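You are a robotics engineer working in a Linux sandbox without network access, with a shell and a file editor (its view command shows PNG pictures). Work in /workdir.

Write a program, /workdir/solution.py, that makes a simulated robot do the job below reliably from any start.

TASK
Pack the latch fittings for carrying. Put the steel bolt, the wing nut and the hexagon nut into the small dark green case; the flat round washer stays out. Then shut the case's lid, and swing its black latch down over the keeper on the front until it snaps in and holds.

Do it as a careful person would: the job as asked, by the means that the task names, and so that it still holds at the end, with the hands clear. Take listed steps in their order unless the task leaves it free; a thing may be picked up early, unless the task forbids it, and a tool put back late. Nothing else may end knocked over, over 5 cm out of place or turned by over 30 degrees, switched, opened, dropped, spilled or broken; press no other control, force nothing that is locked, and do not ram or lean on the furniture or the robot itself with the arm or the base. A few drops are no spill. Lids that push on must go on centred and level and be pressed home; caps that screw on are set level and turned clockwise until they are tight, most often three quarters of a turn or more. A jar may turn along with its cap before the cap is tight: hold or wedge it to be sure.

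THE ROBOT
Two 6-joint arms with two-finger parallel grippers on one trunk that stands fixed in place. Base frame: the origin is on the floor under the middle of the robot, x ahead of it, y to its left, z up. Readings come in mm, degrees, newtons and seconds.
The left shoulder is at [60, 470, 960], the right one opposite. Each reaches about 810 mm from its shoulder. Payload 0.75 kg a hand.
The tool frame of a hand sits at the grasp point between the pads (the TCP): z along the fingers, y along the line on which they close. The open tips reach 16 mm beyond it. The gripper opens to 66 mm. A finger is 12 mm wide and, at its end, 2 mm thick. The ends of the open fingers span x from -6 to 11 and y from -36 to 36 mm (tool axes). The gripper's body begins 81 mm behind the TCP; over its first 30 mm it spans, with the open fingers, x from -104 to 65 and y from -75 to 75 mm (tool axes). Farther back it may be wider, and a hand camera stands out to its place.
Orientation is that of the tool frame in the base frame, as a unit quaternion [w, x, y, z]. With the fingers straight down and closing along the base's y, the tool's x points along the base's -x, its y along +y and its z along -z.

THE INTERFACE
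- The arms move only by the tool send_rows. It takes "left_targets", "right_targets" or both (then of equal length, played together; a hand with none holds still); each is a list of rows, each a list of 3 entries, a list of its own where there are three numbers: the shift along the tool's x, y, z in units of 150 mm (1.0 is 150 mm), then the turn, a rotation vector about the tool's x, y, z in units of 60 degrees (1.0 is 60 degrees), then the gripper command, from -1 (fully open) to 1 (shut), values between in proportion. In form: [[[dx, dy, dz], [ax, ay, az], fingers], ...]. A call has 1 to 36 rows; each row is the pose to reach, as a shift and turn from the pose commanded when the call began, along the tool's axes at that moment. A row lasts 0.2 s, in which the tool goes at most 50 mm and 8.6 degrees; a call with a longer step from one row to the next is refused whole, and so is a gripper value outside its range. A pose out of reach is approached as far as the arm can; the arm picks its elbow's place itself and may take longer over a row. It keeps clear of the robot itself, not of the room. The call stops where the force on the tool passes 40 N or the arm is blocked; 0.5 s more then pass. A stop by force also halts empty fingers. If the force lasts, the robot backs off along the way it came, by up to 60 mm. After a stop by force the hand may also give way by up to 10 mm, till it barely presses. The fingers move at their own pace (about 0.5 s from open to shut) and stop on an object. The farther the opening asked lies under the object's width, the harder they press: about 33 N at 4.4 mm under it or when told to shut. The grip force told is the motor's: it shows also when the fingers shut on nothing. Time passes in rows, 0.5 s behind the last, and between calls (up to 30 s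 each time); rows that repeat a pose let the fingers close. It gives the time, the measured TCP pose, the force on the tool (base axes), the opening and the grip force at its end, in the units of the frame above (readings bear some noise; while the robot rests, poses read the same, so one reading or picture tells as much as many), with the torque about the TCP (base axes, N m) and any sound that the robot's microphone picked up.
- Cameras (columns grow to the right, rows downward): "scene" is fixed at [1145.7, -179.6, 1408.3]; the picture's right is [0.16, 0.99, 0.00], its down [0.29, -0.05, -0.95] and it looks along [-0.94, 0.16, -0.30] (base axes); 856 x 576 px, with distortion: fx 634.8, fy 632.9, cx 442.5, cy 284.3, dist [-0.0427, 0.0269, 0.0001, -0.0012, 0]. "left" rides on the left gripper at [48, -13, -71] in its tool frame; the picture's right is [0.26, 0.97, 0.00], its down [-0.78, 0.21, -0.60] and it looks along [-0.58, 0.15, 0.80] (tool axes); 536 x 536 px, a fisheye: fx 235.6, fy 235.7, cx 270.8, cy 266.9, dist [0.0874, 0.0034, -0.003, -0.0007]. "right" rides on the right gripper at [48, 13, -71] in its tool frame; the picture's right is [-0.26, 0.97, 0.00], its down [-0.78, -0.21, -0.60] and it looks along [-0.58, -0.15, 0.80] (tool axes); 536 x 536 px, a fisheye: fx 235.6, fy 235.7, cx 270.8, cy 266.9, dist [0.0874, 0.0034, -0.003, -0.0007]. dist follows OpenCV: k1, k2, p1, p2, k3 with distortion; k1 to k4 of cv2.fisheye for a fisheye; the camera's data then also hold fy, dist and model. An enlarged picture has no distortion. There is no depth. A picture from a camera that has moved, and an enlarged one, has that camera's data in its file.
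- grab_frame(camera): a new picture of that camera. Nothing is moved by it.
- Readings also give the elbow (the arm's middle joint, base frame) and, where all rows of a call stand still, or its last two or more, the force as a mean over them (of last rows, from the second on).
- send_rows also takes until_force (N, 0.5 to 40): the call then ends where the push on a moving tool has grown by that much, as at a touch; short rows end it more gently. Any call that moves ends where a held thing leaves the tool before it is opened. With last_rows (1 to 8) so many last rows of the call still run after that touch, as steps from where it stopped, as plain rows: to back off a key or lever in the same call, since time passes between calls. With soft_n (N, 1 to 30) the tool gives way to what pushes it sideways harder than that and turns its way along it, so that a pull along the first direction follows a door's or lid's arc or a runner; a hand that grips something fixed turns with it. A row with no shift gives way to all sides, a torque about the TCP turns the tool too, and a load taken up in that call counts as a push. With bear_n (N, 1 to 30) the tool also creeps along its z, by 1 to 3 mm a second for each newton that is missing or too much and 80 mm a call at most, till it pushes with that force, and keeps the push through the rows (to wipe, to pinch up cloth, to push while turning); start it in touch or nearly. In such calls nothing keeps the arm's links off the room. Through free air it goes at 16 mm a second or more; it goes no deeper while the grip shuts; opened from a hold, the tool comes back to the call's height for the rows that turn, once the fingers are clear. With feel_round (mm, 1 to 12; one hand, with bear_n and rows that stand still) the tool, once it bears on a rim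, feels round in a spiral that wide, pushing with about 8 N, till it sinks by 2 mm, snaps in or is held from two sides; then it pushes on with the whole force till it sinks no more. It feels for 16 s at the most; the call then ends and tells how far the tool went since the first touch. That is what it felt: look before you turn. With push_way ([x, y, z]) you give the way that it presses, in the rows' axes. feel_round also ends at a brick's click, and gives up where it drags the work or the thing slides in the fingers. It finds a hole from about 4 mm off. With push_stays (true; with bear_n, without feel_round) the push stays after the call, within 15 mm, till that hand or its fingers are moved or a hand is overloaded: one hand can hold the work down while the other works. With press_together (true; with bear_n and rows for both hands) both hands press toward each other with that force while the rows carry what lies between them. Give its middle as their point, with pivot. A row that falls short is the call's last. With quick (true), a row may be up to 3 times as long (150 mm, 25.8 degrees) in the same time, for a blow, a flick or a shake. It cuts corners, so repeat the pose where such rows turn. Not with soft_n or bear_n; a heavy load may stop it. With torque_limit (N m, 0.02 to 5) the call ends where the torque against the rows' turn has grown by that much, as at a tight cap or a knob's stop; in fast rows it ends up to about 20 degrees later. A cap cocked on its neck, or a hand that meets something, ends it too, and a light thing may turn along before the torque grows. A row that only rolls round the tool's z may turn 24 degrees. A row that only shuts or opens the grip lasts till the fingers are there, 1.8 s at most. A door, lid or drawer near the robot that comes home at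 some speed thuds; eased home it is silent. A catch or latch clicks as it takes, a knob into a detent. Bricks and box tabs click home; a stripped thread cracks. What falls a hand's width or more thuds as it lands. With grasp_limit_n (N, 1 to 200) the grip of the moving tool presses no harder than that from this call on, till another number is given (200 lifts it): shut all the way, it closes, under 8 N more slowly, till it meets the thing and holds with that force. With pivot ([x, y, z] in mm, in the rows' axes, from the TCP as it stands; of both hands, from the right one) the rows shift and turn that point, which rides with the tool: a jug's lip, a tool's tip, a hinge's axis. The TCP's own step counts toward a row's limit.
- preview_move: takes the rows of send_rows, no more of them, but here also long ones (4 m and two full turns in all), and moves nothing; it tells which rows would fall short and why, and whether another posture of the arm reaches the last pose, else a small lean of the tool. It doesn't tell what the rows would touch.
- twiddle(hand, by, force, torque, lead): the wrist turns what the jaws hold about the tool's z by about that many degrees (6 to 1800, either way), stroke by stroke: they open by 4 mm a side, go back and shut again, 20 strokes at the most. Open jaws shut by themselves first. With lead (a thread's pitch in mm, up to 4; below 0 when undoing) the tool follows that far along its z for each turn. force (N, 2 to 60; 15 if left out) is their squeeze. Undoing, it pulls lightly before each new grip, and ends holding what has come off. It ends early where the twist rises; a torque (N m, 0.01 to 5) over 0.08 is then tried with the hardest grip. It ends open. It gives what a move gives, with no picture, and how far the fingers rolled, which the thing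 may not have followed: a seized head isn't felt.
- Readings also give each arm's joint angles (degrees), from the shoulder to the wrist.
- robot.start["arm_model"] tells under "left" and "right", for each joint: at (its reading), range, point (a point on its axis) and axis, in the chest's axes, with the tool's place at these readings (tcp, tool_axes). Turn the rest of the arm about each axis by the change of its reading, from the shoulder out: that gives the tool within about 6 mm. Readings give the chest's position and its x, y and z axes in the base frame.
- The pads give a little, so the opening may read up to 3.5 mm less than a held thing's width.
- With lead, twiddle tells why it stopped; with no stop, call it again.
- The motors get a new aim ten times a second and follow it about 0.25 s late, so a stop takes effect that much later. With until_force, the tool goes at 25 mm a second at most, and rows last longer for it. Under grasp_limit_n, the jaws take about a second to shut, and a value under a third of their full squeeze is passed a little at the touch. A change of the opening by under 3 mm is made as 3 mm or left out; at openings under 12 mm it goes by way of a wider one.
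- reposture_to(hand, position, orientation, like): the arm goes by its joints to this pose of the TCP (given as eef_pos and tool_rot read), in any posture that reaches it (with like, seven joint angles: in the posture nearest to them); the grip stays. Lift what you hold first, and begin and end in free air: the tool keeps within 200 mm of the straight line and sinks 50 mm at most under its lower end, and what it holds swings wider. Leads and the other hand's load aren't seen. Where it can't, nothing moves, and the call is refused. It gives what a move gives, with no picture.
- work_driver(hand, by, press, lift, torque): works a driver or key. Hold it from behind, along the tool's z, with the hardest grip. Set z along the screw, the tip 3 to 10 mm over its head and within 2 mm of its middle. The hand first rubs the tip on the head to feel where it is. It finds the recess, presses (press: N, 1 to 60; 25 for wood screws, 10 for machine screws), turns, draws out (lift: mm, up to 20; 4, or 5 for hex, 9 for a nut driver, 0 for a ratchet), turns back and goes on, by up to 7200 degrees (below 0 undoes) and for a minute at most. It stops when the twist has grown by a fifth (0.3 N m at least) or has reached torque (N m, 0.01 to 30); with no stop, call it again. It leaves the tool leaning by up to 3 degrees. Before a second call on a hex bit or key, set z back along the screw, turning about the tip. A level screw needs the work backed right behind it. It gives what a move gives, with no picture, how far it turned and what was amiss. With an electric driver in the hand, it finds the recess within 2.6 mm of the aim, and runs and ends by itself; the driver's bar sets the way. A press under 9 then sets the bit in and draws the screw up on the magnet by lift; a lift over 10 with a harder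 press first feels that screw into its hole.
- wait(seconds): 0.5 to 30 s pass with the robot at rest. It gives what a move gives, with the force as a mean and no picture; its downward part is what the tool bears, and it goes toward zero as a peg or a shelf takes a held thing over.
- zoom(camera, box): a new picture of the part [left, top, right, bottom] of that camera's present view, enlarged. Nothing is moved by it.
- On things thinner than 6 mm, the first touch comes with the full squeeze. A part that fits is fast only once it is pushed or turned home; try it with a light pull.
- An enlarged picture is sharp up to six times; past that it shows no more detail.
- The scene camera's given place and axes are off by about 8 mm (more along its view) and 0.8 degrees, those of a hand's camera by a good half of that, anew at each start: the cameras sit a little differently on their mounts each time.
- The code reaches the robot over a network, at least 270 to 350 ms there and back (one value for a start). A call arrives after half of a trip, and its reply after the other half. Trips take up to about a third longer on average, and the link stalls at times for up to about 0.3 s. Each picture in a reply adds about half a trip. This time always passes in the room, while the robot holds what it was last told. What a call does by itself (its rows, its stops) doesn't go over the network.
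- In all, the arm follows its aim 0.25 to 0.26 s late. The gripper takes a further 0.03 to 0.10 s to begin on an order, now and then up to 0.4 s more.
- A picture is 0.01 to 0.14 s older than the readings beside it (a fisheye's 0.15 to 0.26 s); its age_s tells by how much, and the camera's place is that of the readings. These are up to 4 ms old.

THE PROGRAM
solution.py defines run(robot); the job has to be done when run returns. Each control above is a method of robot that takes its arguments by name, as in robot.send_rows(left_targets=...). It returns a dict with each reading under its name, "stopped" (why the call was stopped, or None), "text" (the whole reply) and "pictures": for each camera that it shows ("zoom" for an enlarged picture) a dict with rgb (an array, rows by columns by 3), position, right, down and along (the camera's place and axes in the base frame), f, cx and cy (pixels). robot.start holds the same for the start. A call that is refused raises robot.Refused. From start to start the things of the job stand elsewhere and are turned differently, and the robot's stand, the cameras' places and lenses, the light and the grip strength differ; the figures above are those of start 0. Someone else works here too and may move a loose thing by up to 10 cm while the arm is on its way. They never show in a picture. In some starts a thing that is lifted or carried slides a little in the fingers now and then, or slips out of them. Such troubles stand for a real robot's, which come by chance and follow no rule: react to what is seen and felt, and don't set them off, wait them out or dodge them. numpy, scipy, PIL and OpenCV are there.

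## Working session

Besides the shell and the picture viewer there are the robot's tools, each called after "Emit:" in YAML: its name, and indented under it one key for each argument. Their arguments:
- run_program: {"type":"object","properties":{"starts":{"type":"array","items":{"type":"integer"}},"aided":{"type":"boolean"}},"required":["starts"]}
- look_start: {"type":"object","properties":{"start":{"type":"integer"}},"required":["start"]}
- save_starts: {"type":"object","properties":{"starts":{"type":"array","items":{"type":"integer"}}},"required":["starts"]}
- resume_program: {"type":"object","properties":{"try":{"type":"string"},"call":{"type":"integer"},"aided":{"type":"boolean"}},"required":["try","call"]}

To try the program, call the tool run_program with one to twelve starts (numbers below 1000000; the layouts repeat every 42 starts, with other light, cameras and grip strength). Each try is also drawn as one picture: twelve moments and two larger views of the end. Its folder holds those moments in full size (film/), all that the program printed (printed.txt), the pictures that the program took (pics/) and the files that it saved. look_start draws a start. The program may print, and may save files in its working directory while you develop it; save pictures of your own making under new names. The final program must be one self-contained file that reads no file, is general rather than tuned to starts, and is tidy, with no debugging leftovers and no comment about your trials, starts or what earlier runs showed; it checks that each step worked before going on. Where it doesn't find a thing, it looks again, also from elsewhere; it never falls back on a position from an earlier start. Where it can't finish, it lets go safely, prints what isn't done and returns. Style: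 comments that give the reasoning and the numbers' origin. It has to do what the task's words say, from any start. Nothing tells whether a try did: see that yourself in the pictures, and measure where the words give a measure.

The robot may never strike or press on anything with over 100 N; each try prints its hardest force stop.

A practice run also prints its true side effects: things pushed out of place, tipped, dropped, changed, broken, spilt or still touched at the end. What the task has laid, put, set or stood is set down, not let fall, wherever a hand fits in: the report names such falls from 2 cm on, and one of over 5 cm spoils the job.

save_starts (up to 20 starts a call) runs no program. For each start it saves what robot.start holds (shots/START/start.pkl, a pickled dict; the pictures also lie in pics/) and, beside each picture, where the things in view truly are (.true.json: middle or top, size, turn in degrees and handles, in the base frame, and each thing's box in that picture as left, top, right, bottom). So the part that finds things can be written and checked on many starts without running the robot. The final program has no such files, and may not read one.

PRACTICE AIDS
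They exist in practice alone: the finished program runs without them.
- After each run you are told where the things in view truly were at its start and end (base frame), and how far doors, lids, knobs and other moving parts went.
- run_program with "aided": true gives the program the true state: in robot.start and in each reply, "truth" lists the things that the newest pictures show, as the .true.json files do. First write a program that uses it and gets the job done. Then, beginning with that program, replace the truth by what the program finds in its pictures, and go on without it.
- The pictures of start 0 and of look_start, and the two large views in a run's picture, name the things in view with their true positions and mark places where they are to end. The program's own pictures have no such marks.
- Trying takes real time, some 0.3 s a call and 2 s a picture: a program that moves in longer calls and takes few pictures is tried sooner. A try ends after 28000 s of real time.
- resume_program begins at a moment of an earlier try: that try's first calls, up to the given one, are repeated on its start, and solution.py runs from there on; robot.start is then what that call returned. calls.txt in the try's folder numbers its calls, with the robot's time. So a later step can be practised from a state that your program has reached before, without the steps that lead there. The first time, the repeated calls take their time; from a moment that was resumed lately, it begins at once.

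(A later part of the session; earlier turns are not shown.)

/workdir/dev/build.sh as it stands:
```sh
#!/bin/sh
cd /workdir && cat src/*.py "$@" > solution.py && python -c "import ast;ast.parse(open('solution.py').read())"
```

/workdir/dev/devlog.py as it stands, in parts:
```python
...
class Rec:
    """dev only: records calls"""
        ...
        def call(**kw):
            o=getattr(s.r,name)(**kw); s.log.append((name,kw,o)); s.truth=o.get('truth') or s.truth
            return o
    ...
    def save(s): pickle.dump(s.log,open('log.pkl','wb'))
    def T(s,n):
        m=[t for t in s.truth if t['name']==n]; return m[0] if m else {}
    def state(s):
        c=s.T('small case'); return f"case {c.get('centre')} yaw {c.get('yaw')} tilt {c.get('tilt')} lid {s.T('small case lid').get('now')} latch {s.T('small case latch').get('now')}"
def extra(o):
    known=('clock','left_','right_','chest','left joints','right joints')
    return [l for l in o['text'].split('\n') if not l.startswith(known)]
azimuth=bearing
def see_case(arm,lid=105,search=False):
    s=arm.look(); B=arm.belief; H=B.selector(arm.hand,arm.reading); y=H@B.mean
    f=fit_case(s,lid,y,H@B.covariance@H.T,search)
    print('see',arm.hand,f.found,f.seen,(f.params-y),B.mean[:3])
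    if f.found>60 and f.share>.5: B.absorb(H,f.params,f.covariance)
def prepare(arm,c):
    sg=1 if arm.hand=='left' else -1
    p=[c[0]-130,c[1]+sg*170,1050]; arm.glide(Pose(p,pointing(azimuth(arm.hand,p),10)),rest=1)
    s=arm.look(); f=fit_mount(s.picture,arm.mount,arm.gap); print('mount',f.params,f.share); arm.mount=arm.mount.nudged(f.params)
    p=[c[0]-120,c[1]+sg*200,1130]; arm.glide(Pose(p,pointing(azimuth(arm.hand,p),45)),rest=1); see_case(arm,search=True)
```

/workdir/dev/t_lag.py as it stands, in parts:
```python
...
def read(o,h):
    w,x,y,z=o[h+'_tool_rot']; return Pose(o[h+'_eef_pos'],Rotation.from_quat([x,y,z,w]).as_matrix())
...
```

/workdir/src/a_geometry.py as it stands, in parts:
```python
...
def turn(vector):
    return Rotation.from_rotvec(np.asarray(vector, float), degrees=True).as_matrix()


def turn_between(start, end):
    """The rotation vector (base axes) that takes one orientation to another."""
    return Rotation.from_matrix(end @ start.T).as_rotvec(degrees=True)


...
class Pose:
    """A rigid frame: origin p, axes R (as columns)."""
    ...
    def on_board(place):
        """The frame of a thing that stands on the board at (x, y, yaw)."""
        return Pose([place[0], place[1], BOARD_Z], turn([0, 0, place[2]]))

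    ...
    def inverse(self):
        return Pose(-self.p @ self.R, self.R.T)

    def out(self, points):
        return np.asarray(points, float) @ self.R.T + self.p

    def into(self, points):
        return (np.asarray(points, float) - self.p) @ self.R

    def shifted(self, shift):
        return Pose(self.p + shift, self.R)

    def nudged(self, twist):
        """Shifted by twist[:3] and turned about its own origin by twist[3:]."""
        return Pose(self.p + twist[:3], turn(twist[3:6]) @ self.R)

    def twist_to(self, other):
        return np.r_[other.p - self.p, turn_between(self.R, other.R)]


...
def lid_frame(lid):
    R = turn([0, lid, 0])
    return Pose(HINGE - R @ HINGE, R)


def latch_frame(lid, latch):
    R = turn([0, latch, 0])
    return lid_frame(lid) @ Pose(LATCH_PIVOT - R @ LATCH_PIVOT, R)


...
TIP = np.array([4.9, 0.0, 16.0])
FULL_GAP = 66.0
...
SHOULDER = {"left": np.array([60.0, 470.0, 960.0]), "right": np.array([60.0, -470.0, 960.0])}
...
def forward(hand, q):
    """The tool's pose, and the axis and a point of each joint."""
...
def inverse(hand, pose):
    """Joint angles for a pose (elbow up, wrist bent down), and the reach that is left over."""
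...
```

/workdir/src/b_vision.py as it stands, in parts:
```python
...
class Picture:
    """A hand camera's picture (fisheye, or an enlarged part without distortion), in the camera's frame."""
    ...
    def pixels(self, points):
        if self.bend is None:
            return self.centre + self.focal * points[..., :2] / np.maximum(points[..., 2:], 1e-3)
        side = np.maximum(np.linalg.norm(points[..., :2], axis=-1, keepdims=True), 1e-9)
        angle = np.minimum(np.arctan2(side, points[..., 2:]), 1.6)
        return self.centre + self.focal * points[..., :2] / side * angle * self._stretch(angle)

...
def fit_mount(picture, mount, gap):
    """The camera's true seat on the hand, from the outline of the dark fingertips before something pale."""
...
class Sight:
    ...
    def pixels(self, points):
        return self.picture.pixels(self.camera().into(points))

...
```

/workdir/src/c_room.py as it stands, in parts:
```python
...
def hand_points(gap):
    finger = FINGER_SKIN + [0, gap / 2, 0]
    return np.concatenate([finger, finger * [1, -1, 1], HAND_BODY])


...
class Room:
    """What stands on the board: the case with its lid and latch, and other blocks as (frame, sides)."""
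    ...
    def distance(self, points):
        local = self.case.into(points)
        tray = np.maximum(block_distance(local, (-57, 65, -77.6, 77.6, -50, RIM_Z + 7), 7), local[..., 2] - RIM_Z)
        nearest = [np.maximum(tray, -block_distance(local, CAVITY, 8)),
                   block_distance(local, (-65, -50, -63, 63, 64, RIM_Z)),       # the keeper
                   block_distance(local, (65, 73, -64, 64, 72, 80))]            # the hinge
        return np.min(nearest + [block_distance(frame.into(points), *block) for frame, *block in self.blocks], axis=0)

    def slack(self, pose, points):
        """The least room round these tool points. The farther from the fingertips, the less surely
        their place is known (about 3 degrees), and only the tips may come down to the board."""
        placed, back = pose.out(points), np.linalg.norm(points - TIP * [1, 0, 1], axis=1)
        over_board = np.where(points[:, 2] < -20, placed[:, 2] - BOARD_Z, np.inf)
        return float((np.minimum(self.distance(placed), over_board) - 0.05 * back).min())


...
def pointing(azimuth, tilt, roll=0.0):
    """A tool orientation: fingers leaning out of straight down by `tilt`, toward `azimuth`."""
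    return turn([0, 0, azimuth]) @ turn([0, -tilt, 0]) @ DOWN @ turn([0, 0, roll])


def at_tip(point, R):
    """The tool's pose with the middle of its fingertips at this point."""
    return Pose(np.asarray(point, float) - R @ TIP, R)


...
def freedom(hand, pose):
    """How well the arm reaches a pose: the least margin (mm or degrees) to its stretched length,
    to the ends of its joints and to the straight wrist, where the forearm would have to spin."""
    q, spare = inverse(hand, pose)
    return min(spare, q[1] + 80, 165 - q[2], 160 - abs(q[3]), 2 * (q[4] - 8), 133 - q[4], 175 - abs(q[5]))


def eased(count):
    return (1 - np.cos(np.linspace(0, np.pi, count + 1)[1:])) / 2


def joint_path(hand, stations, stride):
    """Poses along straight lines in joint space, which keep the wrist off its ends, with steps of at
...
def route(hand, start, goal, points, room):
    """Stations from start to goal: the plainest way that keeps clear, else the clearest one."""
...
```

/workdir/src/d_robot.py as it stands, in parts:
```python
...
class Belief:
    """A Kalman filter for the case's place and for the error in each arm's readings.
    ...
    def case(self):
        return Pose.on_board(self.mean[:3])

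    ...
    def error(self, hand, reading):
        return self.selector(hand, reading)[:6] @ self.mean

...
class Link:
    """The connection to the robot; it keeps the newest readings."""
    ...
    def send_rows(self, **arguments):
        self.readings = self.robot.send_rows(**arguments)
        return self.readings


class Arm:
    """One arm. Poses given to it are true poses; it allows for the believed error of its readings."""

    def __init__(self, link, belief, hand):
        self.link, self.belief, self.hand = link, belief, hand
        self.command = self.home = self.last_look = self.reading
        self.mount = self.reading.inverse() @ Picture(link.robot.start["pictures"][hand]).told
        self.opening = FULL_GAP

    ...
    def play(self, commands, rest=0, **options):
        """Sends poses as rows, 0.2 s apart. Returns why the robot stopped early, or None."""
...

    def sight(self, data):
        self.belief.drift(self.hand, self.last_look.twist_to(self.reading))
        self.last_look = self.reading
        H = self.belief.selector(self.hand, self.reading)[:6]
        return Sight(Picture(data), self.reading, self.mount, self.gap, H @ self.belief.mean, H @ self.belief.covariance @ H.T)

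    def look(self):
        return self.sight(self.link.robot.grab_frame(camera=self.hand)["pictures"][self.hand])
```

Emit:
run_program:
  starts: [101,102,103,104]
  aided: true

```text
start 101: the program crashed; ended at 43 s after 13 calls; force stops 5, the hardest at 40 N; side effects: none; picture: runs/013_start101/film.png
truly, at the start (base frame, mm): bolt middle [365.0, 275.0, 930.0], turned -3.0 degrees; small case middle [406.0, 60.0, 958.0], turned -88.0 degrees; wing nut middle [465.0, -86.0, 931.0], turned 16.0 degrees; nut middle [495.0, 201.0, 925.0], turned -74.0 degrees; small case lid middle [509.0, 63.0, 1054.0], turned to 105.0 degrees (shut 0.0, open 105.0); small case latch middle [527.0, 63.0, 1139.0], turned to 80.0 degrees (shut 0.0, open 80.0); glue spreader middle [575.0, 655.0, 1021.0], turned -65.0 degrees; used sanding disc middle [535.0, 505.0, 851.0], turned -90.0 degrees; grinder pad middle [535.0, 505.0, 844.0], turned to 0.0 degrees (shut 0.0, open 360.0); cut-off glue bottle middle [575.0, 655.0, 885.0], turned -90.0 degrees
truly, at the end (base frame, mm): bolt middle [365.0, 275.0, 930.0], turned -3.0 degrees; small case middle [406.0, 60.0, 958.0], turned -88.0 degrees; wing nut middle [465.0, -86.0, 931.0], turned 16.0 degrees; nut middle [495.0, 201.0, 925.0], turned -74.0 degrees; small case lid middle [509.0, 63.0, 1054.0], turned to 105.0 degrees (shut 0.0, open 105.0); small case latch middle [527.0, 63.0, 1139.0], turned to 80.0 degrees (shut 0.0, open 80.0); glue spreader middle [575.0, 655.0, 1021.0], turned -65.0 degrees; used sanding disc middle [535.0, 505.0, 851.0], turned -90.0 degrees; cut-off glue bottle middle [575.0, 655.0, 885.0], turned -90.0 degrees; grinder pad middle [535.0, 505.0, 844.0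], turned to 0.0 degrees (shut 0.0, open 360.0); angle grinder middle [656.0, 505.0, 786.0], turned -180.0 degrees; flat file middle [605.0, 425.0, 752.0], turned 3.0 degrees; plywood block middle [745.0, 633.0, 759.0], turned -2.0 degrees; laminate chip middle [475.0, 585.0, 751.0], turned -65.0 degrees; laminate chip middle [490.0, 675.0, 751.0], turned 30.0 degrees
truly, parts that move: small case lid turns from 0 (shut) to 105 (open) degrees: 105 at the start, 105 to 105 on the way, 105 at the end; small case latch turns from 0 (shut) to 80 (open) degrees: 80 at the start, 80 to 80 on the way, 80 at the end; grinder pad turns from 0 (shut) to 360 (open) degrees: 0 at the start, 0 to 0 on the way, 0 at the end
Traceback (most recent call last):
  File "solution.py", line 763, in run
    A=Arm(link,B,h)
  File "solution.py", line 649, in __init__
    self.mount = self.reading.inverse() @ Picture(link.readings["pictures"][hand]).told
                                                  ~~~~~~~~~~~~~~~~~~~~~~~~~^^^^^^
KeyError: 'right'

start 102: the program crashed; ended at 65 s after 14 calls; force stops 0; side effects: none; picture: runs/013_start102/film.png
truly, at the start (base frame, mm): bolt middle [463.0, 277.0, 930.0], turned -71.0 degrees; small case middle [451.0, 28.0, 958.0], turned -91.0 degrees; wing nut middle [408.0, -185.0, 931.0], turned -64.0 degrees; nut middle [522.0, 283.0, 925.0], turned 97.0 degrees; small case lid middle [554.0, 26.0, 1054.0], turned to 105.0 degrees (shut 0.0, open 105.0); small case latch middle [572.0, 26.0, 1139.0], turned to 80.0 degrees (shut 0.0, open 80.0); glue spreader middle [625.0, 605.0, 1021.0], turned -65.0 degrees; used sanding disc middle [585.0, 455.0, 851.0], turned -90.0 degrees; grinder pad middle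 [585.0, 455.0, 844.0], turned to 0.0 degrees (shut 0.0, open 360.0); cut-off glue bottle middle [625.0, 605.0, 885.0], turned -90.0 degrees
truly, at the end (base frame, mm): bolt middle [463.0, 277.0, 930.0], turned -71.0 degrees; small case middle [451.0, 28.0, 958.0], turned -91.0 degrees; wing nut middle [408.0, -185.0, 931.0], turned -64.0 degrees; nut middle [522.0, 283.0, 925.0], turned 97.0 degrees; small case lid middle [554.0, 26.0, 1054.0], turned to 105.0 degrees (shut 0.0, open 105.0); small case latch middle [572.0, 26.0, 1139.0], turned to 80.0 degrees (shut 0.0, open 80.0); glue spreader middle [625.0, 605.0, 1021.0], turned -65.0 degrees; used sanding disc middle [585.0, 455.0, 851.0], turned -90.0 degrees; grinder pad middle [585.0, 455.0, 844.0], turned to 0.0 degrees (shut 0.0, open 360.0); cut-off glue bottle middle [625.0, 605.0, 885.0], turned -90.0 degrees
truly, parts that move: small case lid turns from 0 (shut) to 105 (open) degrees: 105 at the start, 105 to 105 on the way, 105 at the end; small case latch turns from 0 (shut) to 80 (open) degrees: 80 at the start, 80 to 80 on the way, 80 at the end; grinder pad turns from 0 (shut) to 360 (open) degrees: 0 at the start, 0 to 0 on the way, 0 at the end
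Traceback (most recent call last):
  File "solution.py", line 763, in run
    A=Arm(link,B,h)
  File "solution.py", line 649, in __init__
    self.mount = self.reading.inverse() @ Picture(link.readings["pictures"][hand]).told
                                                  ~~~~~~~~~~~~~~~~~~~~~~~~~^^^^^^
KeyError: 'right'

start 103: the program crashed; ended at 42 s after 13 calls; force stops 5, the hardest at 40 N; side effects: none; picture: runs/013_start103/film.png
truly, at the start (base frame, mm): bolt middle [315.0, 202.0, 930.0], turned 108.0 degrees; small case middle [445.0, -76.0, 958.0], turned -89.0 degrees; wing nut middle [300.0, -170.0, 931.0], turned -7.0 degrees; nut middle [617.0, 157.0, 925.0], turned 174.0 degrees; small case lid middle [548.0, -74.0, 1054.0], turned to 105.0 degrees (shut 0.0, open 105.0); small case latch middle [566.0, -74.0, 1139.0], turned to 80.0 degrees (shut 0.0, open 80.0); glue spreader middle [575.0, 555.0, 1021.0], turned -65.0 degrees; used sanding disc middle [535.0, 405.0, 851.0], turned -90.0 degrees; grinder pad middle [535.0, 405.0, 844.0], turned to 0.0 degrees (shut 0.0, open 360.0); cut-off glue bottle middle [575.0, 555.0, 885.0], turned -90.0 degrees; washer middle [500.0, -210.0, 922.0], turned -90.0 degrees; laminate chip middle [390.0, -365.0, 751.0], turned -30.0 degrees; laminate chip middle [475.0, 485.0, 751.0], turned -65.0 degrees
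truly, at the end (base frame, mm): bolt middle [315.0, 202.0, 930.0], turned 108.0 degrees; small case middle [445.0, -76.0, 958.0], turned -89.0 degrees; wing nut middle [300.0, -170.0, 931.0], turned -7.0 degrees; nut middle [617.0, 157.0, 925.0], turned 174.0 degrees; small case lid middle [548.0, -74.0, 1054.0], turned to 105.0 degrees (shut 0.0, open 105.0); small case latch middle [566.0, -74.0, 1139.0], turned to 80.0 degrees (shut 0.0, open 80.0); glue spreader middle [575.0, 555.0, 1021.0], turned -65.0 degrees; cut-off glue bottle middle [575.0, 555.0, 885.0], turned -90.0 degrees; used sanding disc middle [535.0, 405.0, 851.0], turned -90.0 degrees; grinder pad middle [535.0, 405.0, 844.0], turned to 0.0 degrees (shut 0.0, open 360.0); angle grinder middle [656.0, 405.0, 786.0], turned -180.0 degrees; washer middle [500.0, -210.0, 922.0], turned -90.0 degrees; plywood block middle [745.0, 533.0, 759.0], turned -2.0 degrees; laminate chip middle [390.0, -365.0, 751.0], turned -30.0 degrees; grinder cord middle [847.0, 542.0, 755.0]; laminate chip middle [490.0, 575.0, 751.0], turned 30.0 degrees
truly, parts that move: small case lid turns from 0 (shut) to 105 (open) degrees: 105 at the start, 105 to 105 on the way, 105 at the end; small case latch turns from 0 (shut) to 80 (open) degrees: 80 at the start, 80 to 80 on the way, 80 at the end; grinder pad turns from 0 (shut) to 360 (open) degrees: 0 at the start, 0 to 0 on the way, 0 at the end
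Traceback (most recent call last):
  File "solution.py", line 763, in run
    A=Arm(link,B,h)
  File "solution.py", line 649, in __init__
    self.mount = self.reading.inverse() @ Picture(link.readings["pictures"][hand]).told
                                                  ~~~~~~~~~~~~~~~~~~~~~~~~~^^^^^^
KeyError: 'right'

start 104: the program crashed; ended at 64 s after 14 calls; force stops 0; side effects: none; picture: runs/013_start104/film.png
truly, at the start (base frame, mm): bolt middle [391.0, 220.0, 930.0], turned 55.0 degrees; small case middle [451.0, -17.0, 958.0], turned -88.0 degrees; wing nut middle [315.0, -251.0, 931.0], turned 131.0 degrees; nut middle [545.0, 120.0, 925.0], turned -146.0 degrees; small case lid middle [554.0, -13.0, 1054.0], turned to 105.0 degrees (shut 0.0, open 105.0); small case latch middle [572.0, -13.0, 1139.0], turned to 80.0 degrees (shut 0.0, open 80.0); glue spreader middle [575.0, 555.0, 1021.0], turned -65.0 degrees; used sanding disc middle [535.0, 405.0, 851.0], turned -90.0 degrees; grinder pad middle [535.0, 405.0, 844.0], turned to 0.0 degrees (shut 0.0, open 360.0); cut-off glue bottle middle [575.0, 555.0, 885.0], turned -90.0 degrees; washer middle [500.0, -210.0, 922.0], turned -90.0 degrees; laminate chip middle [390.0, -365.0, 751.0], turned -30.0 degrees; laminate chip middle [475.0, 485.0, 751.0], turned -65.0 degrees
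truly, at the end (base frame, mm): bolt middle [391.0, 220.0, 930.0], turned 55.0 degrees; small case middle [451.0, -17.0, 958.0], turned -88.0 degrees; wing nut middle [315.0, -251.0, 931.0], turned 131.0 degrees; nut middle [545.0, 120.0, 925.0], turned -146.0 degrees; small case lid middle [554.0, -13.0, 1054.0], turned to 105.0 degrees (shut 0.0, open 105.0); small case latch middle [572.0, -13.0, 1139.0], turned to 80.0 degrees (shut 0.0, open 80.0); glue spreader middle [575.0, 555.0, 1021.0], turned -65.0 degrees; cut-off glue bottle middle [575.0, 555.0, 885.0], turned -90.0 degrees; used sanding disc middle [535.0, 405.0, 851.0], turned -90.0 degrees; grinder pad middle [535.0, 405.0, 844.0], turned to 0.0 degrees (shut 0.0, open 360.0); washer middle [500.0, -210.0, 922.0], turned -90.0 degrees; laminate chip middle [390.0, -365.0, 751.0], turned -30.0 degrees
truly, parts that move: small case lid turns from 0 (shut) to 105 (open) degrees: 105 at the start, 105 to 105 on the way, 105 at the end; small case latch turns from 0 (shut) to 80 (open) degrees: 80 at the start, 80 to 80 on the way, 80 at the end; grinder pad turns from 0 (shut) to 360 (open) degrees: 0 at the start, 0 to 0 on the way, 0 at the end
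Traceback (most recent call last):
  File "solution.py", line 763, in run
    A=Arm(link,B,h)
  File "solution.py", line 649, in __init__
    self.mount = self.reading.inverse() @ Picture(link.readings["pictures"][hand]).told
                                                  ~~~~~~~~~~~~~~~~~~~~~~~~~^^^^^^
KeyError: 'right'
```

```bash
cd /workdir && sed -i 's/Picture(link.readings\["pictures"\]\[hand\]).told/Picture(link.robot.start["pictures"][hand]).told/' src/d_robot.py && cat > dev/exp7.py <<'EOF'
def run(robot):
    robot=Rec(robot); link=Link(robot); B=Belief(); out=[]
    for A,sg in ((Arm(link,B,'left'),1),(Arm(link,B,'right'),-1)):
        h=A.hand
        for r,z,az,tilt,roll in ((300,1130,0,0,0),(420,1130,20,0,60),(510,1110,0,10,-50),(580,1120,-30,30,0),(680,1130,0,55,0),(500,1130,-60,60,80)):
            p=SHOULDER[h]+[0,0,z-960+60]+turn([0,0,sg*5])@[r,0,0]
            G=Pose(p,pointing(sg*(5+az),tilt,sg*roll))
            while inverse(h,G)[1]<15: G=G.shifted([-10,0,0])
            q=inverse(h,G)[0]
            for s in (1,-1):
                d=s*np.array([3,4.5,4.5,4,4,4.])
                st=A.play(joint_path(h,[A.command,forward(h,q-d)[0]],42)+joint_path(h,[forward(h,q-d)[0],G],15),rest=1)
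                out.append((h,s,q,q-inverse(h,A.reading)[0],link.readings[h+'_ft_force'],st,extra(link.readings),inverse(h,A.reading)))
        A.play(joint_path(h,[A.command,A.home],42))
    pickle.dump(out,open('lags.pkl','wb')); robot.save()
EOF
dev/build.sh dev/devlog.py dev/exp7.py
```

```text
(no output)
```

Emit:
run_program:
  starts: [101,102,103]
  aided: true

```text
start 101: the program ran to its end; ended at 126 s after 28 calls; force stops 0; side effects: none; picture: runs/014_start101/film.png
truly, at the start (base frame, mm): bolt middle [365.0, 275.0, 930.0], turned -3.0 degrees; small case middle [406.0, 60.0, 958.0], turned -88.0 degrees; wing nut middle [465.0, -86.0, 931.0], turned 16.0 degrees; nut middle [495.0, 201.0, 925.0], turned -74.0 degrees; small case lid middle [509.0, 63.0, 1054.0], turned to 105.0 degrees (shut 0.0, open 105.0); small case latch middle [527.0, 63.0, 1139.0], turned to 80.0 degrees (shut 0.0, open 80.0); glue spreader middle [575.0, 655.0, 1021.0], turned -65.0 degrees; used sanding disc middle [535.0, 505.0, 851.0], turned -90.0 degrees; grinder pad middle [535.0, 505.0, 844.0], turned to 0.0 degrees (shut 0.0, open 360.0); cut-off glue bottle middle [575.0, 655.0, 885.0], turned -90.0 degrees
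truly, at the end (base frame, mm): bolt middle [365.0, 275.0, 930.0], turned -3.0 degrees; small case middle [406.0, 60.0, 958.0], turned -88.0 degrees; wing nut middle [465.0, -86.0, 931.0], turned 16.0 degrees; nut middle [495.0, 201.0, 925.0], turned -74.0 degrees; small case lid middle [509.0, 63.0, 1054.0], turned to 105.0 degrees (shut 0.0, open 105.0); small case latch middle [527.0, 63.0, 1139.0], turned to 80.0 degrees (shut 0.0, open 80.0); glue spreader middle [575.0, 655.0, 1021.0], turned -65.0 degrees; used sanding disc middle [535.0, 505.0, 851.0], turned -90.0 degrees; grinder pad middle [535.0, 505.0, 844.0], turned to 0.0 degrees (shut 0.0, open 360.0); cut-off glue bottle middle [575.0, 655.0, 885.0], turned -90.0 degrees; laminate chip middle [475.0, 585.0, 751.0], turned -65.0 degrees; laminate chip middle [390.0, -265.0, 751.0], turned -30.0 degrees; washer middle [500.0, -110.0, 922.0], turned -90.0 degrees
truly, parts that move: small case lid turns from 0 (shut) to 105 (open) degrees: 105 at the start, 105 to 105 on the way, 105 at the end; small case latch turns from 0 (shut) to 80 (open) degrees: 80 at the start, 80 to 80 on the way, 80 at the end; grinder pad turns from 0 (shut) to 360 (open) degrees: 0 at the start, 0 to 0 on the way, 0 at the end

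start 102: the program ran to its end; ended at 128 s after 28 calls; force stops 0; side effects: none; picture: runs/014_start102/film.png
truly, at the start (base frame, mm): bolt middle [463.0, 277.0, 930.0], turned -71.0 degrees; small case middle [451.0, 28.0, 958.0], turned -91.0 degrees; wing nut middle [408.0, -185.0, 931.0], turned -64.0 degrees; nut middle [522.0, 283.0, 925.0], turned 97.0 degrees; small case lid middle [554.0, 26.0, 1054.0], turned to 105.0 degrees (shut 0.0, open 105.0); small case latch middle [572.0, 26.0, 1139.0], turned to 80.0 degrees (shut 0.0, open 80.0); glue spreader middle [625.0, 605.0, 1021.0], turned -65.0 degrees; used sanding disc middle [585.0, 455.0, 851.0], turned -90.0 degrees; grinder pad middle [585.0, 455.0, 844.0], turned to 0.0 degrees (shut 0.0, open 360.0); cut-off glue bottle middle [625.0, 605.0, 885.0], turned -90.0 degrees
truly, at the end (base frame, mm): bolt middle [463.0, 277.0, 930.0], turned -71.0 degrees; small case middle [451.0, 28.0, 958.0], turned -91.0 degrees; wing nut middle [408.0, -185.0, 931.0], turned -64.0 degrees; nut middle [522.0, 283.0, 925.0], turned 97.0 degrees; small case lid middle [554.0, 26.0, 1054.0], turned to 105.0 degrees (shut 0.0, open 105.0); small case latch middle [572.0, 26.0, 1139.0], turned to 80.0 degrees (shut 0.0, open 80.0); glue spreader middle [639.0, 582.0, 1021.0], turned -72.0 degrees; used sanding disc middle [585.0, 455.0, 851.0], turned -90.0 degrees; grinder pad middle [585.0, 455.0, 844.0], turned to 0.0 degrees (shut 0.0, open 360.0); cut-off glue bottle middle [625.0, 605.0, 885.0], turned -90.0 degrees
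truly, parts that move: small case lid turns from 0 (shut) to 105 (open) degrees: 105 at the start, 105 to 105 on the way, 105 at the end; small case latch turns from 0 (shut) to 80 (open) degrees: 80 at the start, 80 to 80 on the way, 80 at the end; grinder pad turns from 0 (shut) to 360 (open) degrees: 0 at the start, 0 to 0 on the way, 0 at the end; staple gun lever turns from 0 (shut) to 24 (open) degrees: -0 at the start, -0 to -0 on the way, -0 at the end

start 103: the program ran to its end; ended at 125 s after 28 calls; force stops 0; side effects: none; picture: runs/014_start103/film.png
truly, at the start (base frame, mm): bolt middle [315.0, 202.0, 930.0], turned 108.0 degrees; small case middle [445.0, -76.0, 958.0], turned -89.0 degrees; wing nut middle [300.0, -170.0, 931.0], turned -7.0 degrees; nut middle [617.0, 157.0, 925.0], turned 174.0 degrees; small case lid middle [548.0, -74.0, 1054.0], turned to 105.0 degrees (shut 0.0, open 105.0); small case latch middle [566.0, -74.0, 1139.0], turned to 80.0 degrees (shut 0.0, open 80.0); glue spreader middle [575.0, 555.0, 1021.0], turned -65.0 degrees; used sanding disc middle [535.0, 405.0, 851.0], turned -90.0 degrees; grinder pad middle [535.0, 405.0, 844.0], turned to 0.0 degrees (shut 0.0, open 360.0); cut-off glue bottle middle [575.0, 555.0, 885.0], turned -90.0 degrees; washer middle [500.0, -210.0, 922.0], turned -90.0 degrees; laminate chip middle [390.0, -365.0, 751.0], turned -30.0 degrees; laminate chip middle [475.0, 485.0, 751.0], turned -65.0 degrees
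truly, at the end (base frame, mm): bolt middle [315.0, 202.0, 930.0], turned 108.0 degrees; small case middle [445.0, -76.0, 958.0], turned -89.0 degrees; wing nut middle [300.0, -170.0, 931.0], turned -7.0 degrees; nut middle [617.0, 157.0, 925.0], turned 174.0 degrees; small case lid middle [548.0, -74.0, 1054.0], turned to 105.0 degrees (shut 0.0, open 105.0); small case latch middle [566.0, -74.0, 1139.0], turned to 80.0 degrees (shut 0.0, open 80.0); glue spreader middle [575.0, 555.0, 1021.0], turned -65.0 degrees; washer middle [500.0, -210.0, 922.0], turned -90.0 degrees; used sanding disc middle [535.0, 405.0, 851.0], turned -90.0 degrees; cut-off glue bottle middle [575.0, 555.0, 885.0], turned -90.0 degrees; grinder pad middle [535.0, 405.0, 844.0], turned to 0.0 degrees (shut 0.0, open 360.0); laminate chip middle [390.0, -365.0, 751.0], turned -30.0 degrees; laminate chip middle [475.0, 485.0, 751.0], turned -65.0 degrees; laminate chip middle [490.0, 575.0, 751.0], turned 30.0 degrees
truly, parts that move: small case lid turns from 0 (shut) to 105 (open) degrees: 105 at the start, 105 to 105 on the way, 105 at the end; small case latch turns from 0 (shut) to 80 (open) degrees: 80 at the start, 80 to 80 on the way, 80 at the end; grinder pad turns from 0 (shut) to 360 (open) degrees: 0 at the start, 0 to 0 on the way, 0 at the end; staple gun lever turns from 0 (shut) to 24 (open) degrees: -0 at the start, -0 to -0 on the way, -0 at the end
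```

```bash
cd /workdir && python - <<'EOF'
import pickle,glob,numpy as np
np.set_printoptions(linewidth=200,suppress=True,precision=2)
for p in sorted(glob.glob('runs/014*/lags.pkl')):
    print(p)
    O=pickle.load(open(p,'rb'))
    for a,b in zip(O[::2],O[1::2]):
        print(a[0][0],a[2].round()[1:5],'+',a[3],'-',b[3],'|F|',round(np.linalg.norm(a[4])),round(np.linalg.norm(b[4])),'STOP' if a[5] or b[5] else '', (round(b[7][1]),b[4]) if b[5] else '')
    print([ (o[5],o[6]) for o in O if o[5]][:1])
EOF
```

```text
runs/014_start101/lags.pkl
l [ -6.  71.   0. 115.] + [0.09 0.34 0.49 0.17 0.08 0.09] - [-0.21 -1.28 -0.31 -0.09 -0.24 -0.09] |F| 6 7  
l [ 18.  40.   0. 123.] + [ 0.14 -0.13  1.    0.24 -0.08  0.11] - [-2.27 -3.32 -3.58 -3.3  -2.81 -3.17] |F| 3 8  
l [ 21.  39.  -0. 110.] + [-2.49 -1.96 -6.92 -2.36 -1.38 -2.81] - [-2.76 -4.17 -7.12 -2.58 -1.82 -2.81] |F| 10 8  
l [ 23.  39. -18.  93.] + [-2.1  -2.58 -5.51 -2.94 -2.57 -2.12] - [-2.33 -4.98 -5.56 -3.33 -3.18 -2.13] |F| 5 10  
l [29. 39. -0. 57.] + [ -2.7   -0.57 -10.24   0.08   0.03  -3.05] - [ -2.91  -2.65 -11.    -0.59   0.14  -3.04] |F| 5 18  
l [ 17.  61. -59.  87.] + [-2.12 -3.61 -1.8  -5.63 -3.71  1.41] - [-2.49 -5.46 -2.94 -5.95 -4.04  1.3 ] |F| 6 7  
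r [ -6.  71.   0. 115.] + [ 0.24  0.32  0.42 -0.17  0.05  0.01] - [-0.32 -1.49 -0.09  0.1  -0.6  -0.09] |F| 3 7  
r [ 18.  40.   0. 123.] + [ 0.1   0.03  0.65  0.04 -0.17 -0.07] - [-2.36 -3.31 -3.46 -3.01 -1.5  -3.23] |F| 6 5  
r [ 21.  39.   0. 110.] + [-2.44 -1.75 -7.06 -2.36 -1.28 -2.8 ] - [-2.63 -4.21 -7.22 -2.84 -1.84 -2.91] |F| 11 8  
r [23. 39. 18. 93.] + [-2.82 -0.95 -9.04 -0.43  0.11 -2.36] - [-3.04 -3.2  -9.35 -0.74 -0.26 -2.58] |F| 5 9  
r [29. 39.  0. 57.] + [ -2.67  -0.37 -10.54   0.01   0.42  -3.08] - [ -2.91  -2.77 -10.77  -0.31   0.12  -2.93] |F| 9 22  
r [17. 61. 59. 87.] + [-3.26 -0.4  -8.76  1.87  1.53 -2.24] - [-3.54 -2.56 -9.67  1.7   1.26 -2.52] |F| 5 8  
[]
runs/014_start102/lags.pkl
l [ -6.  71.   0. 115.] + [-0.01  0.47  0.24  0.17  0.2  -0.13] - [ 0.03 -1.61 -0.09 -0.23 -0.58 -0.02] |F| 3 6  
l [ 18.  40.   0. 123.] + [0.04 0.05 0.44 0.26 0.04 0.01] - [-2.51 -3.45 -3.55 -3.02 -2.7  -3.15] |F| 9 5  
l [ 21.  39.  -0. 110.] + [-2.39 -2.32 -6.22 -2.21 -1.78 -2.66] - [-2.52 -4.57 -6.31 -2.8  -2.31 -2.67] |F| 13 9  
l [ 23.  39. -18.  93.] + [-2.09 -2.62 -5.4  -2.76 -3.08 -2.  ] - [-2.36 -5.05 -5.69 -3.02 -3.12 -2.12] |F| 6 8  
l [29. 39. -0. 57.] + [ -2.66  -0.2  -10.5    0.27   0.27  -3.18] - [ -2.73  -2.71 -10.93  -0.75   0.34  -2.7 ] |F| 6 32  
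l [ 17.  61. -59.  87.] + [-2.13 -3.43 -2.15 -5.39 -3.68  1.65] - [-2.36 -5.98 -2.21 -5.95 -4.37  1.7 ] |F| 4 7  
r [ -6.  71.   0. 115.] + [ 0.    0.48  0.54  0.07  0.13 -0.01] - [-0.26 -1.49 -0.06 -0.16 -0.63 -0.25] |F| 7 7  
r [ 18.  40.   0. 123.] + [ 0.19 -0.1   1.03  0.09 -0.52  0.26] - [-0.12 -2.15  0.57 -0.19 -0.72 -0.42] |F| 3 10  
r [ 21.  39.   0. 110.] + [-0.08 -0.45  1.08  0.14 -0.75  0.  ] - [ 0.07 -2.22  0.97 -0.06 -0.53  0.02] |F| 24 34  
r [23. 39. 18. 93.] + [ 0.12 -0.14  0.43  0.13 -0.07 -0.02] - [-0.04 -1.96  0.22 -0.15 -0.32 -0.3 ] |F| 13 14  
r [29. 39.  0. 57.] + [ 0.04 -0.26  0.77  0.28 -0.78 -0.15] - [ 0.02 -2.78  0.62 -0.4  -0.75  0.11] |F| 14 11  
r [17. 61. 59. 87.] + [ 0.28  0.22  0.4   0.36  0.09 -0.01] - [ 0.03 -2.18 -0.09 -0.01 -0.5  -0.36] |F| 7 6  
[]
runs/014_start103/lags.pkl
l [ -6.  71.   0. 115.] + [ 0.21  0.35  0.41 -0.08  0.27  0.22] - [-0.13 -1.5  -0.09 -0.1  -0.47 -0.12] |F| 4 6  
l [ 18.  40.   0. 123.] + [ 0.16 -0.22  0.84 -0.04 -0.12  0.08] - [-2.61 -3.45 -3.67 -2.96 -2.72 -3.08] |F| 3 3  
l [ 21.  39.  -0. 110.] + [-2.27 -2.54 -5.92 -2.71 -1.91 -2.58] - [-2.72 -4.64 -6.36 -2.42 -2.18 -2.73] |F| 7 7  
l [ 23.  39. -18.  93.] + [-2.28 -2.5  -6.06 -3.04 -2.35 -2.16] - [-2.29 -5.03 -5.49 -3.45 -3.14 -1.99] |F| 13 7  
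l [29. 39. -0. 57.] + [ -2.64  -0.53 -10.59  -0.23   0.26  -2.93] - [ -2.8   -2.78 -10.58  -0.52   0.05  -2.94] |F| 13 31  
l [ 17.  61. -59.  87.] + [-2.11 -3.33 -2.4  -5.53 -3.43  1.58] - [-2.28 -5.8  -2.29 -5.97 -4.23  1.59] |F| 7 6  
r [ -6.  71.   0. 115.] + [0.1  0.36 0.21 0.22 0.12 0.15] - [-0.23 -1.26 -0.31 -0.17 -0.27 -0.12] |F| 2 5  
r [ 18.  40.   0. 123.] + [ 0.2   0.44  0.28 -0.05  0.26  0.2 ] - [-2.39 -3.09 -3.83 -3.18 -2.73 -3.46] |F| 4 3  
r [ 21.  39.   0. 110.] + [-2.44 -1.91 -6.99 -2.52 -1.24 -2.86] - [-2.82 -4.08 -7.66 -2.73 -1.56 -3.05] |F| 6 8  
r [23. 39. 18. 93.] + [-2.72 -0.88 -9.71 -0.27  0.36 -2.48] - [-3.05 -3.41 -9.12 -0.7  -0.38 -2.61] |F| 26 10  
r [29. 39.  0. 57.] + [ -2.67  -0.64 -10.56   0.13   0.25  -3.1 ] - [ -2.79  -2.7  -11.18  -0.69   0.2   -2.97] |F| 9 7  
r [17. 61. 59. 87.] + [-3.25 -0.36 -8.9   1.87  1.75 -1.76] - [-3.67 -2.67 -9.26  1.7   1.12 -2.47] |F| 4 9  
[]
```

```bash
cd /workdir && python - <<'EOF'
import pickle,glob,numpy as np
L=pickle.load(open('runs/014_start102/log.pkl','rb'))
for i,(n,kw,o) in enumerate(L):
    x=[l for l in o.get('text','').split('\n') if not l.startswith(('clock','left_','right_','chest','left joints','right joints'))]
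    if x: print(i,len(kw.get('left_targets',kw.get('right_targets',[]))),x)
for t in L[0][2]['truth']:
    if 'glue' in t['name']: print(t)
import json
S=set()
for s in range(42):
    for f in glob.glob(f'shots/{s}/pics/*.true.json'):
        d=json.load(open(f)); d=d if isinstance(d,list) else d.get('things',d)
        for t in d:
            if t['name']=='glue spreader': S.add((s,tuple(t['centre'] if 'centre' in t else t['middle'])))
print(sorted(S))
EOF
```

```text
4 9 ['left hand out of reach, approached as far as the arm can: row 2 (row 2: joint 5 at its end (1 is at the shoulder); short by 9.0 mm and 2.0 degrees)']
{'name': 'glue spreader', 'centre': [625.0, 605.0, 1021.0], 'size': [132.0, 50.0, 1.0], 'yaw': -65.0, 'tilt': 0, 'foot_top_z': [1020.0, 1021.0]}
{'name': 'cut-off glue bottle', 'centre': [625.0, 605.0, 885.0], 'size': [88.0, 85.0, 270.0], 'yaw': -90.0, 'tilt': 0, 'foot_top_z': [750.0, 1020.0]}
[(0, (575.0, 655.0, 1021.0)), (1, (575.0, 655.0, 1021.0)), (2, (575.0, 655.0, 1021.0)), (3, (575.0, 555.0, 1021.0)), (4, (575.0, 605.0, 1021.0)), (5, (575.0, 605.0, 1021.0)), (6, (575.0, 655.0, 1021.0)), (7, (625.0, 605.0, 1021.0)), (8, (575.0, 655.0, 1021.0)), (9, (575.0, 705.0, 1021.0)), (10, (575.0, 555.0, 1021.0)), (11, (575.0, 655.0, 1021.0)), (12, (625.0, 605.0, 1021.0)), (13, (525.0, 405.0, 1021.0)), (14, (625.0, 655.0, 1021.0)), (15, (575.0, 555.0, 1021.0)), (16, (575.0, 655.0, 1021.0)), (17, (575.0, 655.0, 1021.0)), (18, (625.0, 605.0, 1021.0)), (19, (575.0, 555.0, 1021.0)), (20, (575.0, 555.0, 1021.0)), (21, (625.0, 505.0, 1021.0)), (22, (675.0, 555.0, 1021.0)), (23, (575.0, 605.0, 1021.0)), (24, (575.0, 655.0, 1021.0)), (25, (575.0, 555.0, 1021.0)), (26, (575.0, 655.0, 1021.0)), (27, (575.0, 655.0, 1021.0)), (28, (575.0, 655.0, 1021.0)), (29, (575.0, 655.0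, 1021.0)), (30, (575.0, 655.0, 1021.0)), (31, (575.0, 605.0, 1021.0)), (32, (625.0, 655.0, 1021.0)), (33, (575.0, 655.0, 1021.0)), (34, (625.0, 605.0, 1021.0)), (35, (575.0, 655.0, 1021.0)), (36, (575.0, 655.0, 1021.0)), (37, (575.0, 555.0, 1021.0)), (38, (575.0, 655.0, 1021.0)), (39, (575.0, 555.0, 1021.0)), (40, (625.0, 605.0, 1021.0)), (41, (575.0, 655.0, 1021.0))]
```

View /workdir/runs/014_start102/film.png

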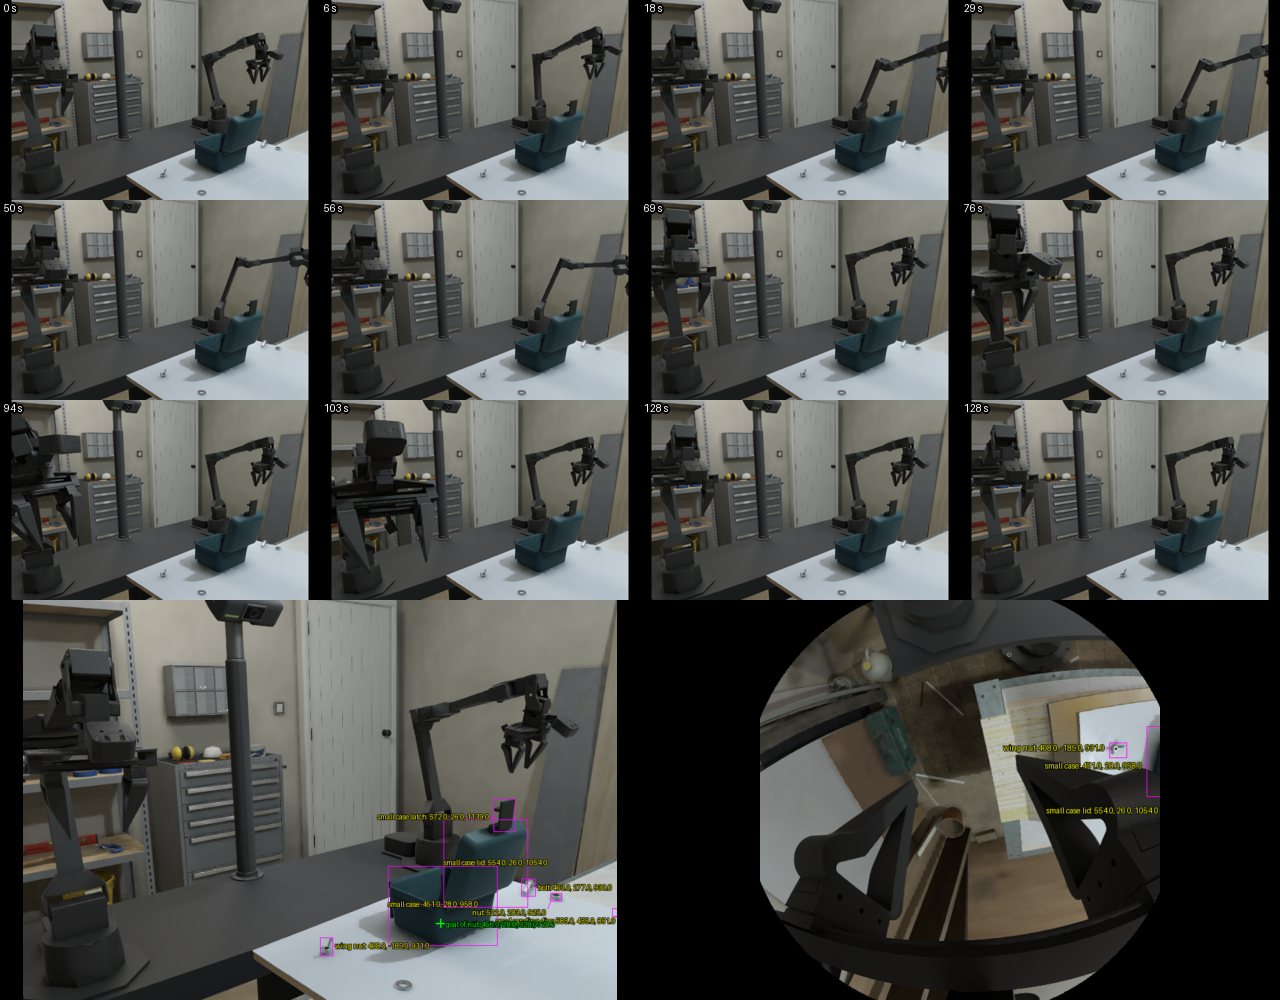

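```bash
cd /workdir && python - <<'EOF'
p='/workdir/src/d_robot.py'; s=open(p).read()
head=s[:s.index('class Arm:')]
arm='''def dead_band(q):
    """The least and most by which the joints' commands can lead them (degrees) before they slip.
    Measured in free air; the shoulder's band is widest, and grows with the weight that it holds out."""
    out = 306 * np.sin(np.radians(q[1] + 11.3)) + 300 * np.sin(np.radians(q[1] + q[2]))
    return (np.array([-0.15, -0.2 - 0.0038 * out, -0.3, -0.15, -0.45, -0.1]),
            np.array([0.15, 1.05 - 0.0025 * out, 0.4, 0.15, 0.1, 0.1]))


class Arm:
    """One arm. Poses given to it are true poses; it allows for the believed error of its readings
    and for the friction in its soft joints. Moves return why they ended early, or None."""
    JOINT_ENDS = np.array([[-170, -100, 27, -172, -100, -173], [170, 68, 175, 172, 125, 173]])

    def __init__(self, link, belief, hand):
        self.link, self.belief, self.hand = link, belief, hand
        self.side = 1 if hand == "left" else -1
        self.command = self.home = self.last_look = self.reading
        self.command_known = True
        self.mount = self.reading.inverse() @ Picture(link.robot.start["pictures"][hand]).told
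        self.opening = FULL_GAP

    @property
    def reading(self):
        w, x, y, z = self.link.readings[self.hand + "_tool_rot"]
        return Pose(self.link.readings[self.hand + "_eef_pos"], Rotation.from_quat([x, y, z, w]).as_matrix())

    @property
    def pose(self):
        return self.reading.nudged(self.belief.error(self.hand, self.reading))

    @property
    def gap(self):
        return self.link.readings[self.hand + "_finger_gap"]

    def angles(self, pose):
        return inverse(self.hand, pose)[0]

    def aim(self, pose):
        """The reading at which the tool truly has this pose."""
        aim = pose
        for _ in range(2):
            aim = pose.nudged(-self.belief.error(self.hand, aim))
        return aim

    def row(self, command):
        step = self.command.inverse() @ command
        return [(step.p / 150).tolist(), (turn_between(np.eye(3), step.R) / 60).tolist(), 1 - 2 * self.opening / FULL_GAP]

    def play(self, commands, **options):
        """Sends commanded poses as rows, split to stay within 50 mm and 8.6 degrees a row and 36 rows a call."""
        queue = []
        for start, end in zip([self.command] + commands, commands):
            twist = start.twist_to(end)
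            parts = int(max(np.linalg.norm(twist[:3]) / 47, np.linalg.norm(twist[3:]) / 8)) + 1
            queue += [start.nudged(twist * (i + 1) / parts) for i in range(parts)]
        while queue:
            # A rotation vector folds over at half a turn, so a call ends before that.
            near = [np.linalg.norm(turn_between(self.command.R, pose.R)) < 150 for pose in queue[:36]]
            count = near.index(False) if False in near else len(near)
            reply = self.link.send_rows(**{self.hand + "_targets": [self.row(pose) for pose in queue[:count]]}, **options)
            why = reply["stopped"] or ("out of reach" if "out of reach" in reply["text"] else None)
            if why:
                self.command, self.command_known = self.reading, False
                return why
            self.command, queue = queue[count - 1], queue[count:]
        return None

    def follow(self, aims, rest=0, **options):
        """Leads the readings through these poses: where a joint turns back, its command is taken
        briskly across the dead band. A lead found beyond the band is kept for a short way."""
        last = self.angles(self.reading)
        lead = self.angles(self.command) - last
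        excess = lead - np.clip(lead, *dead_band(last))
        commands = []
        for q in map(self.angles, aims):
            excess *= np.exp(-np.abs(q - last) / 10)
            low, high = dead_band(q)
            lead = np.clip(lead + 8 * (q - last), low + np.minimum(excess, 0), high + np.maximum(excess, 0))
            commands.append(forward(self.hand, np.clip(q + lead, *self.JOINT_ENDS))[0])
            last = q
        self.lead = lead
        return self.play(commands + commands[-1:] * rest, **options)

    def glide(self, pose, speed=60, rest=1, **options):
        """A straight move with a soft start and end; `speed` is its mean in mm/s."""
        start = self.reading
        twist = start.twist_to(self.aim(pose))
        count = int(np.ceil(max(np.linalg.norm(twist[:3]) / (0.2 * speed), np.linalg.norm(twist[3:]) / 4, 1)))
        return self.follow([start.nudged(share * twist) for share in eased(count)], rest, **options)

    def settle(self, pose, tolerance=2.0):
        """Takes up what the joints have trailed."""
        for _ in range(3):
            if np.linalg.norm(self.pose.out(TIP) - pose.out(TIP)) < tolerance or self.glide(pose):
                break

    def travel(self, goal, room, load=np.zeros((0, 3)), stride=42):
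        """A move through free air round what stands on the board; `load` gives a held thing's points."""
        for _ in range(3):      # with the arm stretched, friction alone can read as a force that stops it
            points = np.concatenate([hand_points(self.gap), hand_points(self.opening), load])
            stations = route(self.hand, self.pose, goal, points, room)
            why = self.follow(joint_path(self.hand, [self.reading] + [self.aim(pose) for pose in stations[1:]], stride), 1)
            if not why:
                break
        if not why and not self.command_known:      # after a free move the joints trail by what the model says
            self.command, self.command_known = forward(self.hand, self.angles(self.reading) + self.lead)[0], True
        return why

    def set_opening(self, opening, **options):
        self.opening = float(np.clip(opening, 0, FULL_GAP))
        self.play([self.command] * 3, **options)

'''
tail=s[s.index('    def sight(self, data):'):]
open(p,'w').write(head+arm+tail)
p='/workdir/dev/devlog.py'; s=open(p).read()
s=s[:s.index('def prepare')]+'''def prepare(arm,c):
    sg=arm.side; room=Room(Pose.on_board([c[0],c[1],0]),105,80)
    p=[min(c[0]-130,330),sg*max(sg*c[1]+170,120),1050]; arm.travel(Pose(p,pointing(azimuth(arm.hand,p),10)),room)
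    s=arm.look(); f=fit_mount(s.picture,arm.mount,arm.gap); print('mount',f.params,f.share); arm.mount=arm.mount.nudged(f.params)
    p=[c[0]-120,c[1]+sg*200,1130]; arm.travel(Pose(p,pointing(azimuth(arm.hand,p),45)),room); see_case(arm,search=True)
'''
open(p,'w').write(s)
EOF
cat > dev/exp6.py <<'EOF'
def run(robot):
    robot=Rec(robot); link=Link(robot); B=Belief()
    c=robot.T('small case')['centre']; hand='left' if c[1]>-10 else 'right'; sg=1 if hand=='left' else -1
    other='right' if sg>0 else 'left'
    room=lambda lid: Room(B.case,lid,80)
    L=Arm(link,B,hand); O=Arm(link,B,other); prepare(O,c); O.travel(O.home,room(105)); prepare(L,c)
    def rep(t,A=L): print(t,B.case.into(A.pose.out(TIP)),'lead',(A.command.p-A.reading.p).round(),'F',np.round(link.readings[A.hand+'_ft_force']),robot.state(),extra(link.readings),link.readings['stopped'] or '')
    def zs():
        p=Picture(robot.start['pictures']['scene']); u=p.pixels(p.told.into(B.case.out([0,0,130]))); h=p.focal[0]*190/np.linalg.norm(p.told.p-B.case.p)
        robot.zoom(camera='scene',box=[int(u[0]-h),int(u[1]-h),int(u[0]+h),int(u[1]+h)])
    def zh(A,pt,half):
        s=A.look(); u=s.pixels(B.case.out(pt)); robot.zoom(camera=A.hand,box=[int(u[0]-half),int(u[1]-half),int(u[0]+half),int(u[1]+half)])
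    def P(a,y):
        ob=np.interp(a,[0,105],[-15,25]); inward=np.interp(a,[0,105],[20,10])
        z=np.array([0,-sg,0]); x=np.array([-1.,0,0]); R=turn([0,0,sg*inward])@turn([-sg*ob,0,0])@np.array([x,np.cross(z,x),z]).T
        return B.case@lid_frame(a)@at_tip(np.array([-93,0,85])-R[:,2]*y,R)
    print([round(Room(B.case,a,None).slack(P(a,0),hand_points(36))) for a in (105,60,30,0,-4)],[round(freedom(hand,P(a,0))) for a in (105,60,30,0)])
    L.travel(P(105,80),room(105)); see_case(L)
    L.glide(P(105,0)); L.settle(P(105,0)); rep('at')
    L.set_opening(36)
    L.follow([L.aim(P(a,0)) for a in np.r_[np.arange(103,12,-3),np.arange(12,-3.1,-1)]],rest=1); rep('shut')
    L.glide(P(-3,80),50); rep('out'); see_case(L,0)
    pts=hand_points(0)
    for d in (10,0,-10,-20,-30):
        R=pointing(-sg*(90+d),45); x=66
        while room(0).distance((B.case@at_tip([x,-sg*15,70],R)).out(pts)).min()<3 and x<120: x+=1
        if freedom(hand,B.case@at_tip([x+10,-sg*15,70],R))>25: break
    print('backstop',d,x)
    S=lambda dx,up=0: B.case@at_tip(np.array([x+dx,-sg*15,70+up]),R)
    L.opening=0; L.travel(S(10,60),room(0)); see_case(L,0); L.glide(S(8)); L.settle(S(0)); rep('stop'); L.look()
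    for az,tilt in ((30,50),(40,50),(45,55),(50,60),(55,65),(60,70)):
        RQ=pointing(sg*az,tilt)
        if freedom(other,B.case@at_tip([-60,0,50],RQ))>30: break
    print('push',az,tilt)
    def Q(a,off=0):
        f=latch_frame(0,a); n=RQ.T@f.R[:,0]; lead=((pts-TIP)@n).max()
        return B.case@at_tip(f.out([-71-off-lead,0,50]),RQ)
    O.opening=0; O.travel(Q(80,70),room(0)); see_case(O,0); O.glide(Q(80,12)); O.settle(Q(80,12)); rep('above',O); zs()
    O.follow([O.aim(Q(a)) for a in np.arange(80,5,-4)],rest=1); rep('down',O); zs()
    hold=L.pose
    for k in range(14):
        O.play([O.command.shifted(B.case.R[:,0]*2),O.command.shifted(B.case.R[:,0]*4)]); rep('push',O)
        if link.readings['stopped'] or robot.T('small case latch')['now']<1 or link.readings.get('heard'): break
        if k%2: L.glide(hold); rep('     stop')
    O.look(); zs()
    O.glide(Q(0,50),60); rep('back',O); O.look(); zs()
    L.glide(S(15,70),60); rep('free')
    G=B.case@at_tip([-75,sg*70,70],pointing(-sg*90,75,180)); L.opening=66
    G=B.case@at_tip([-72,sg*80,50],pointing(-sg*90,45)); L.travel(G,room(0)); see_case(L,0); zh(L,[-62,0,62],45)
    robot.save()
EOF
dev/build.sh dev/devlog.py dev/exp6.py
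```

```text
(no output)
```

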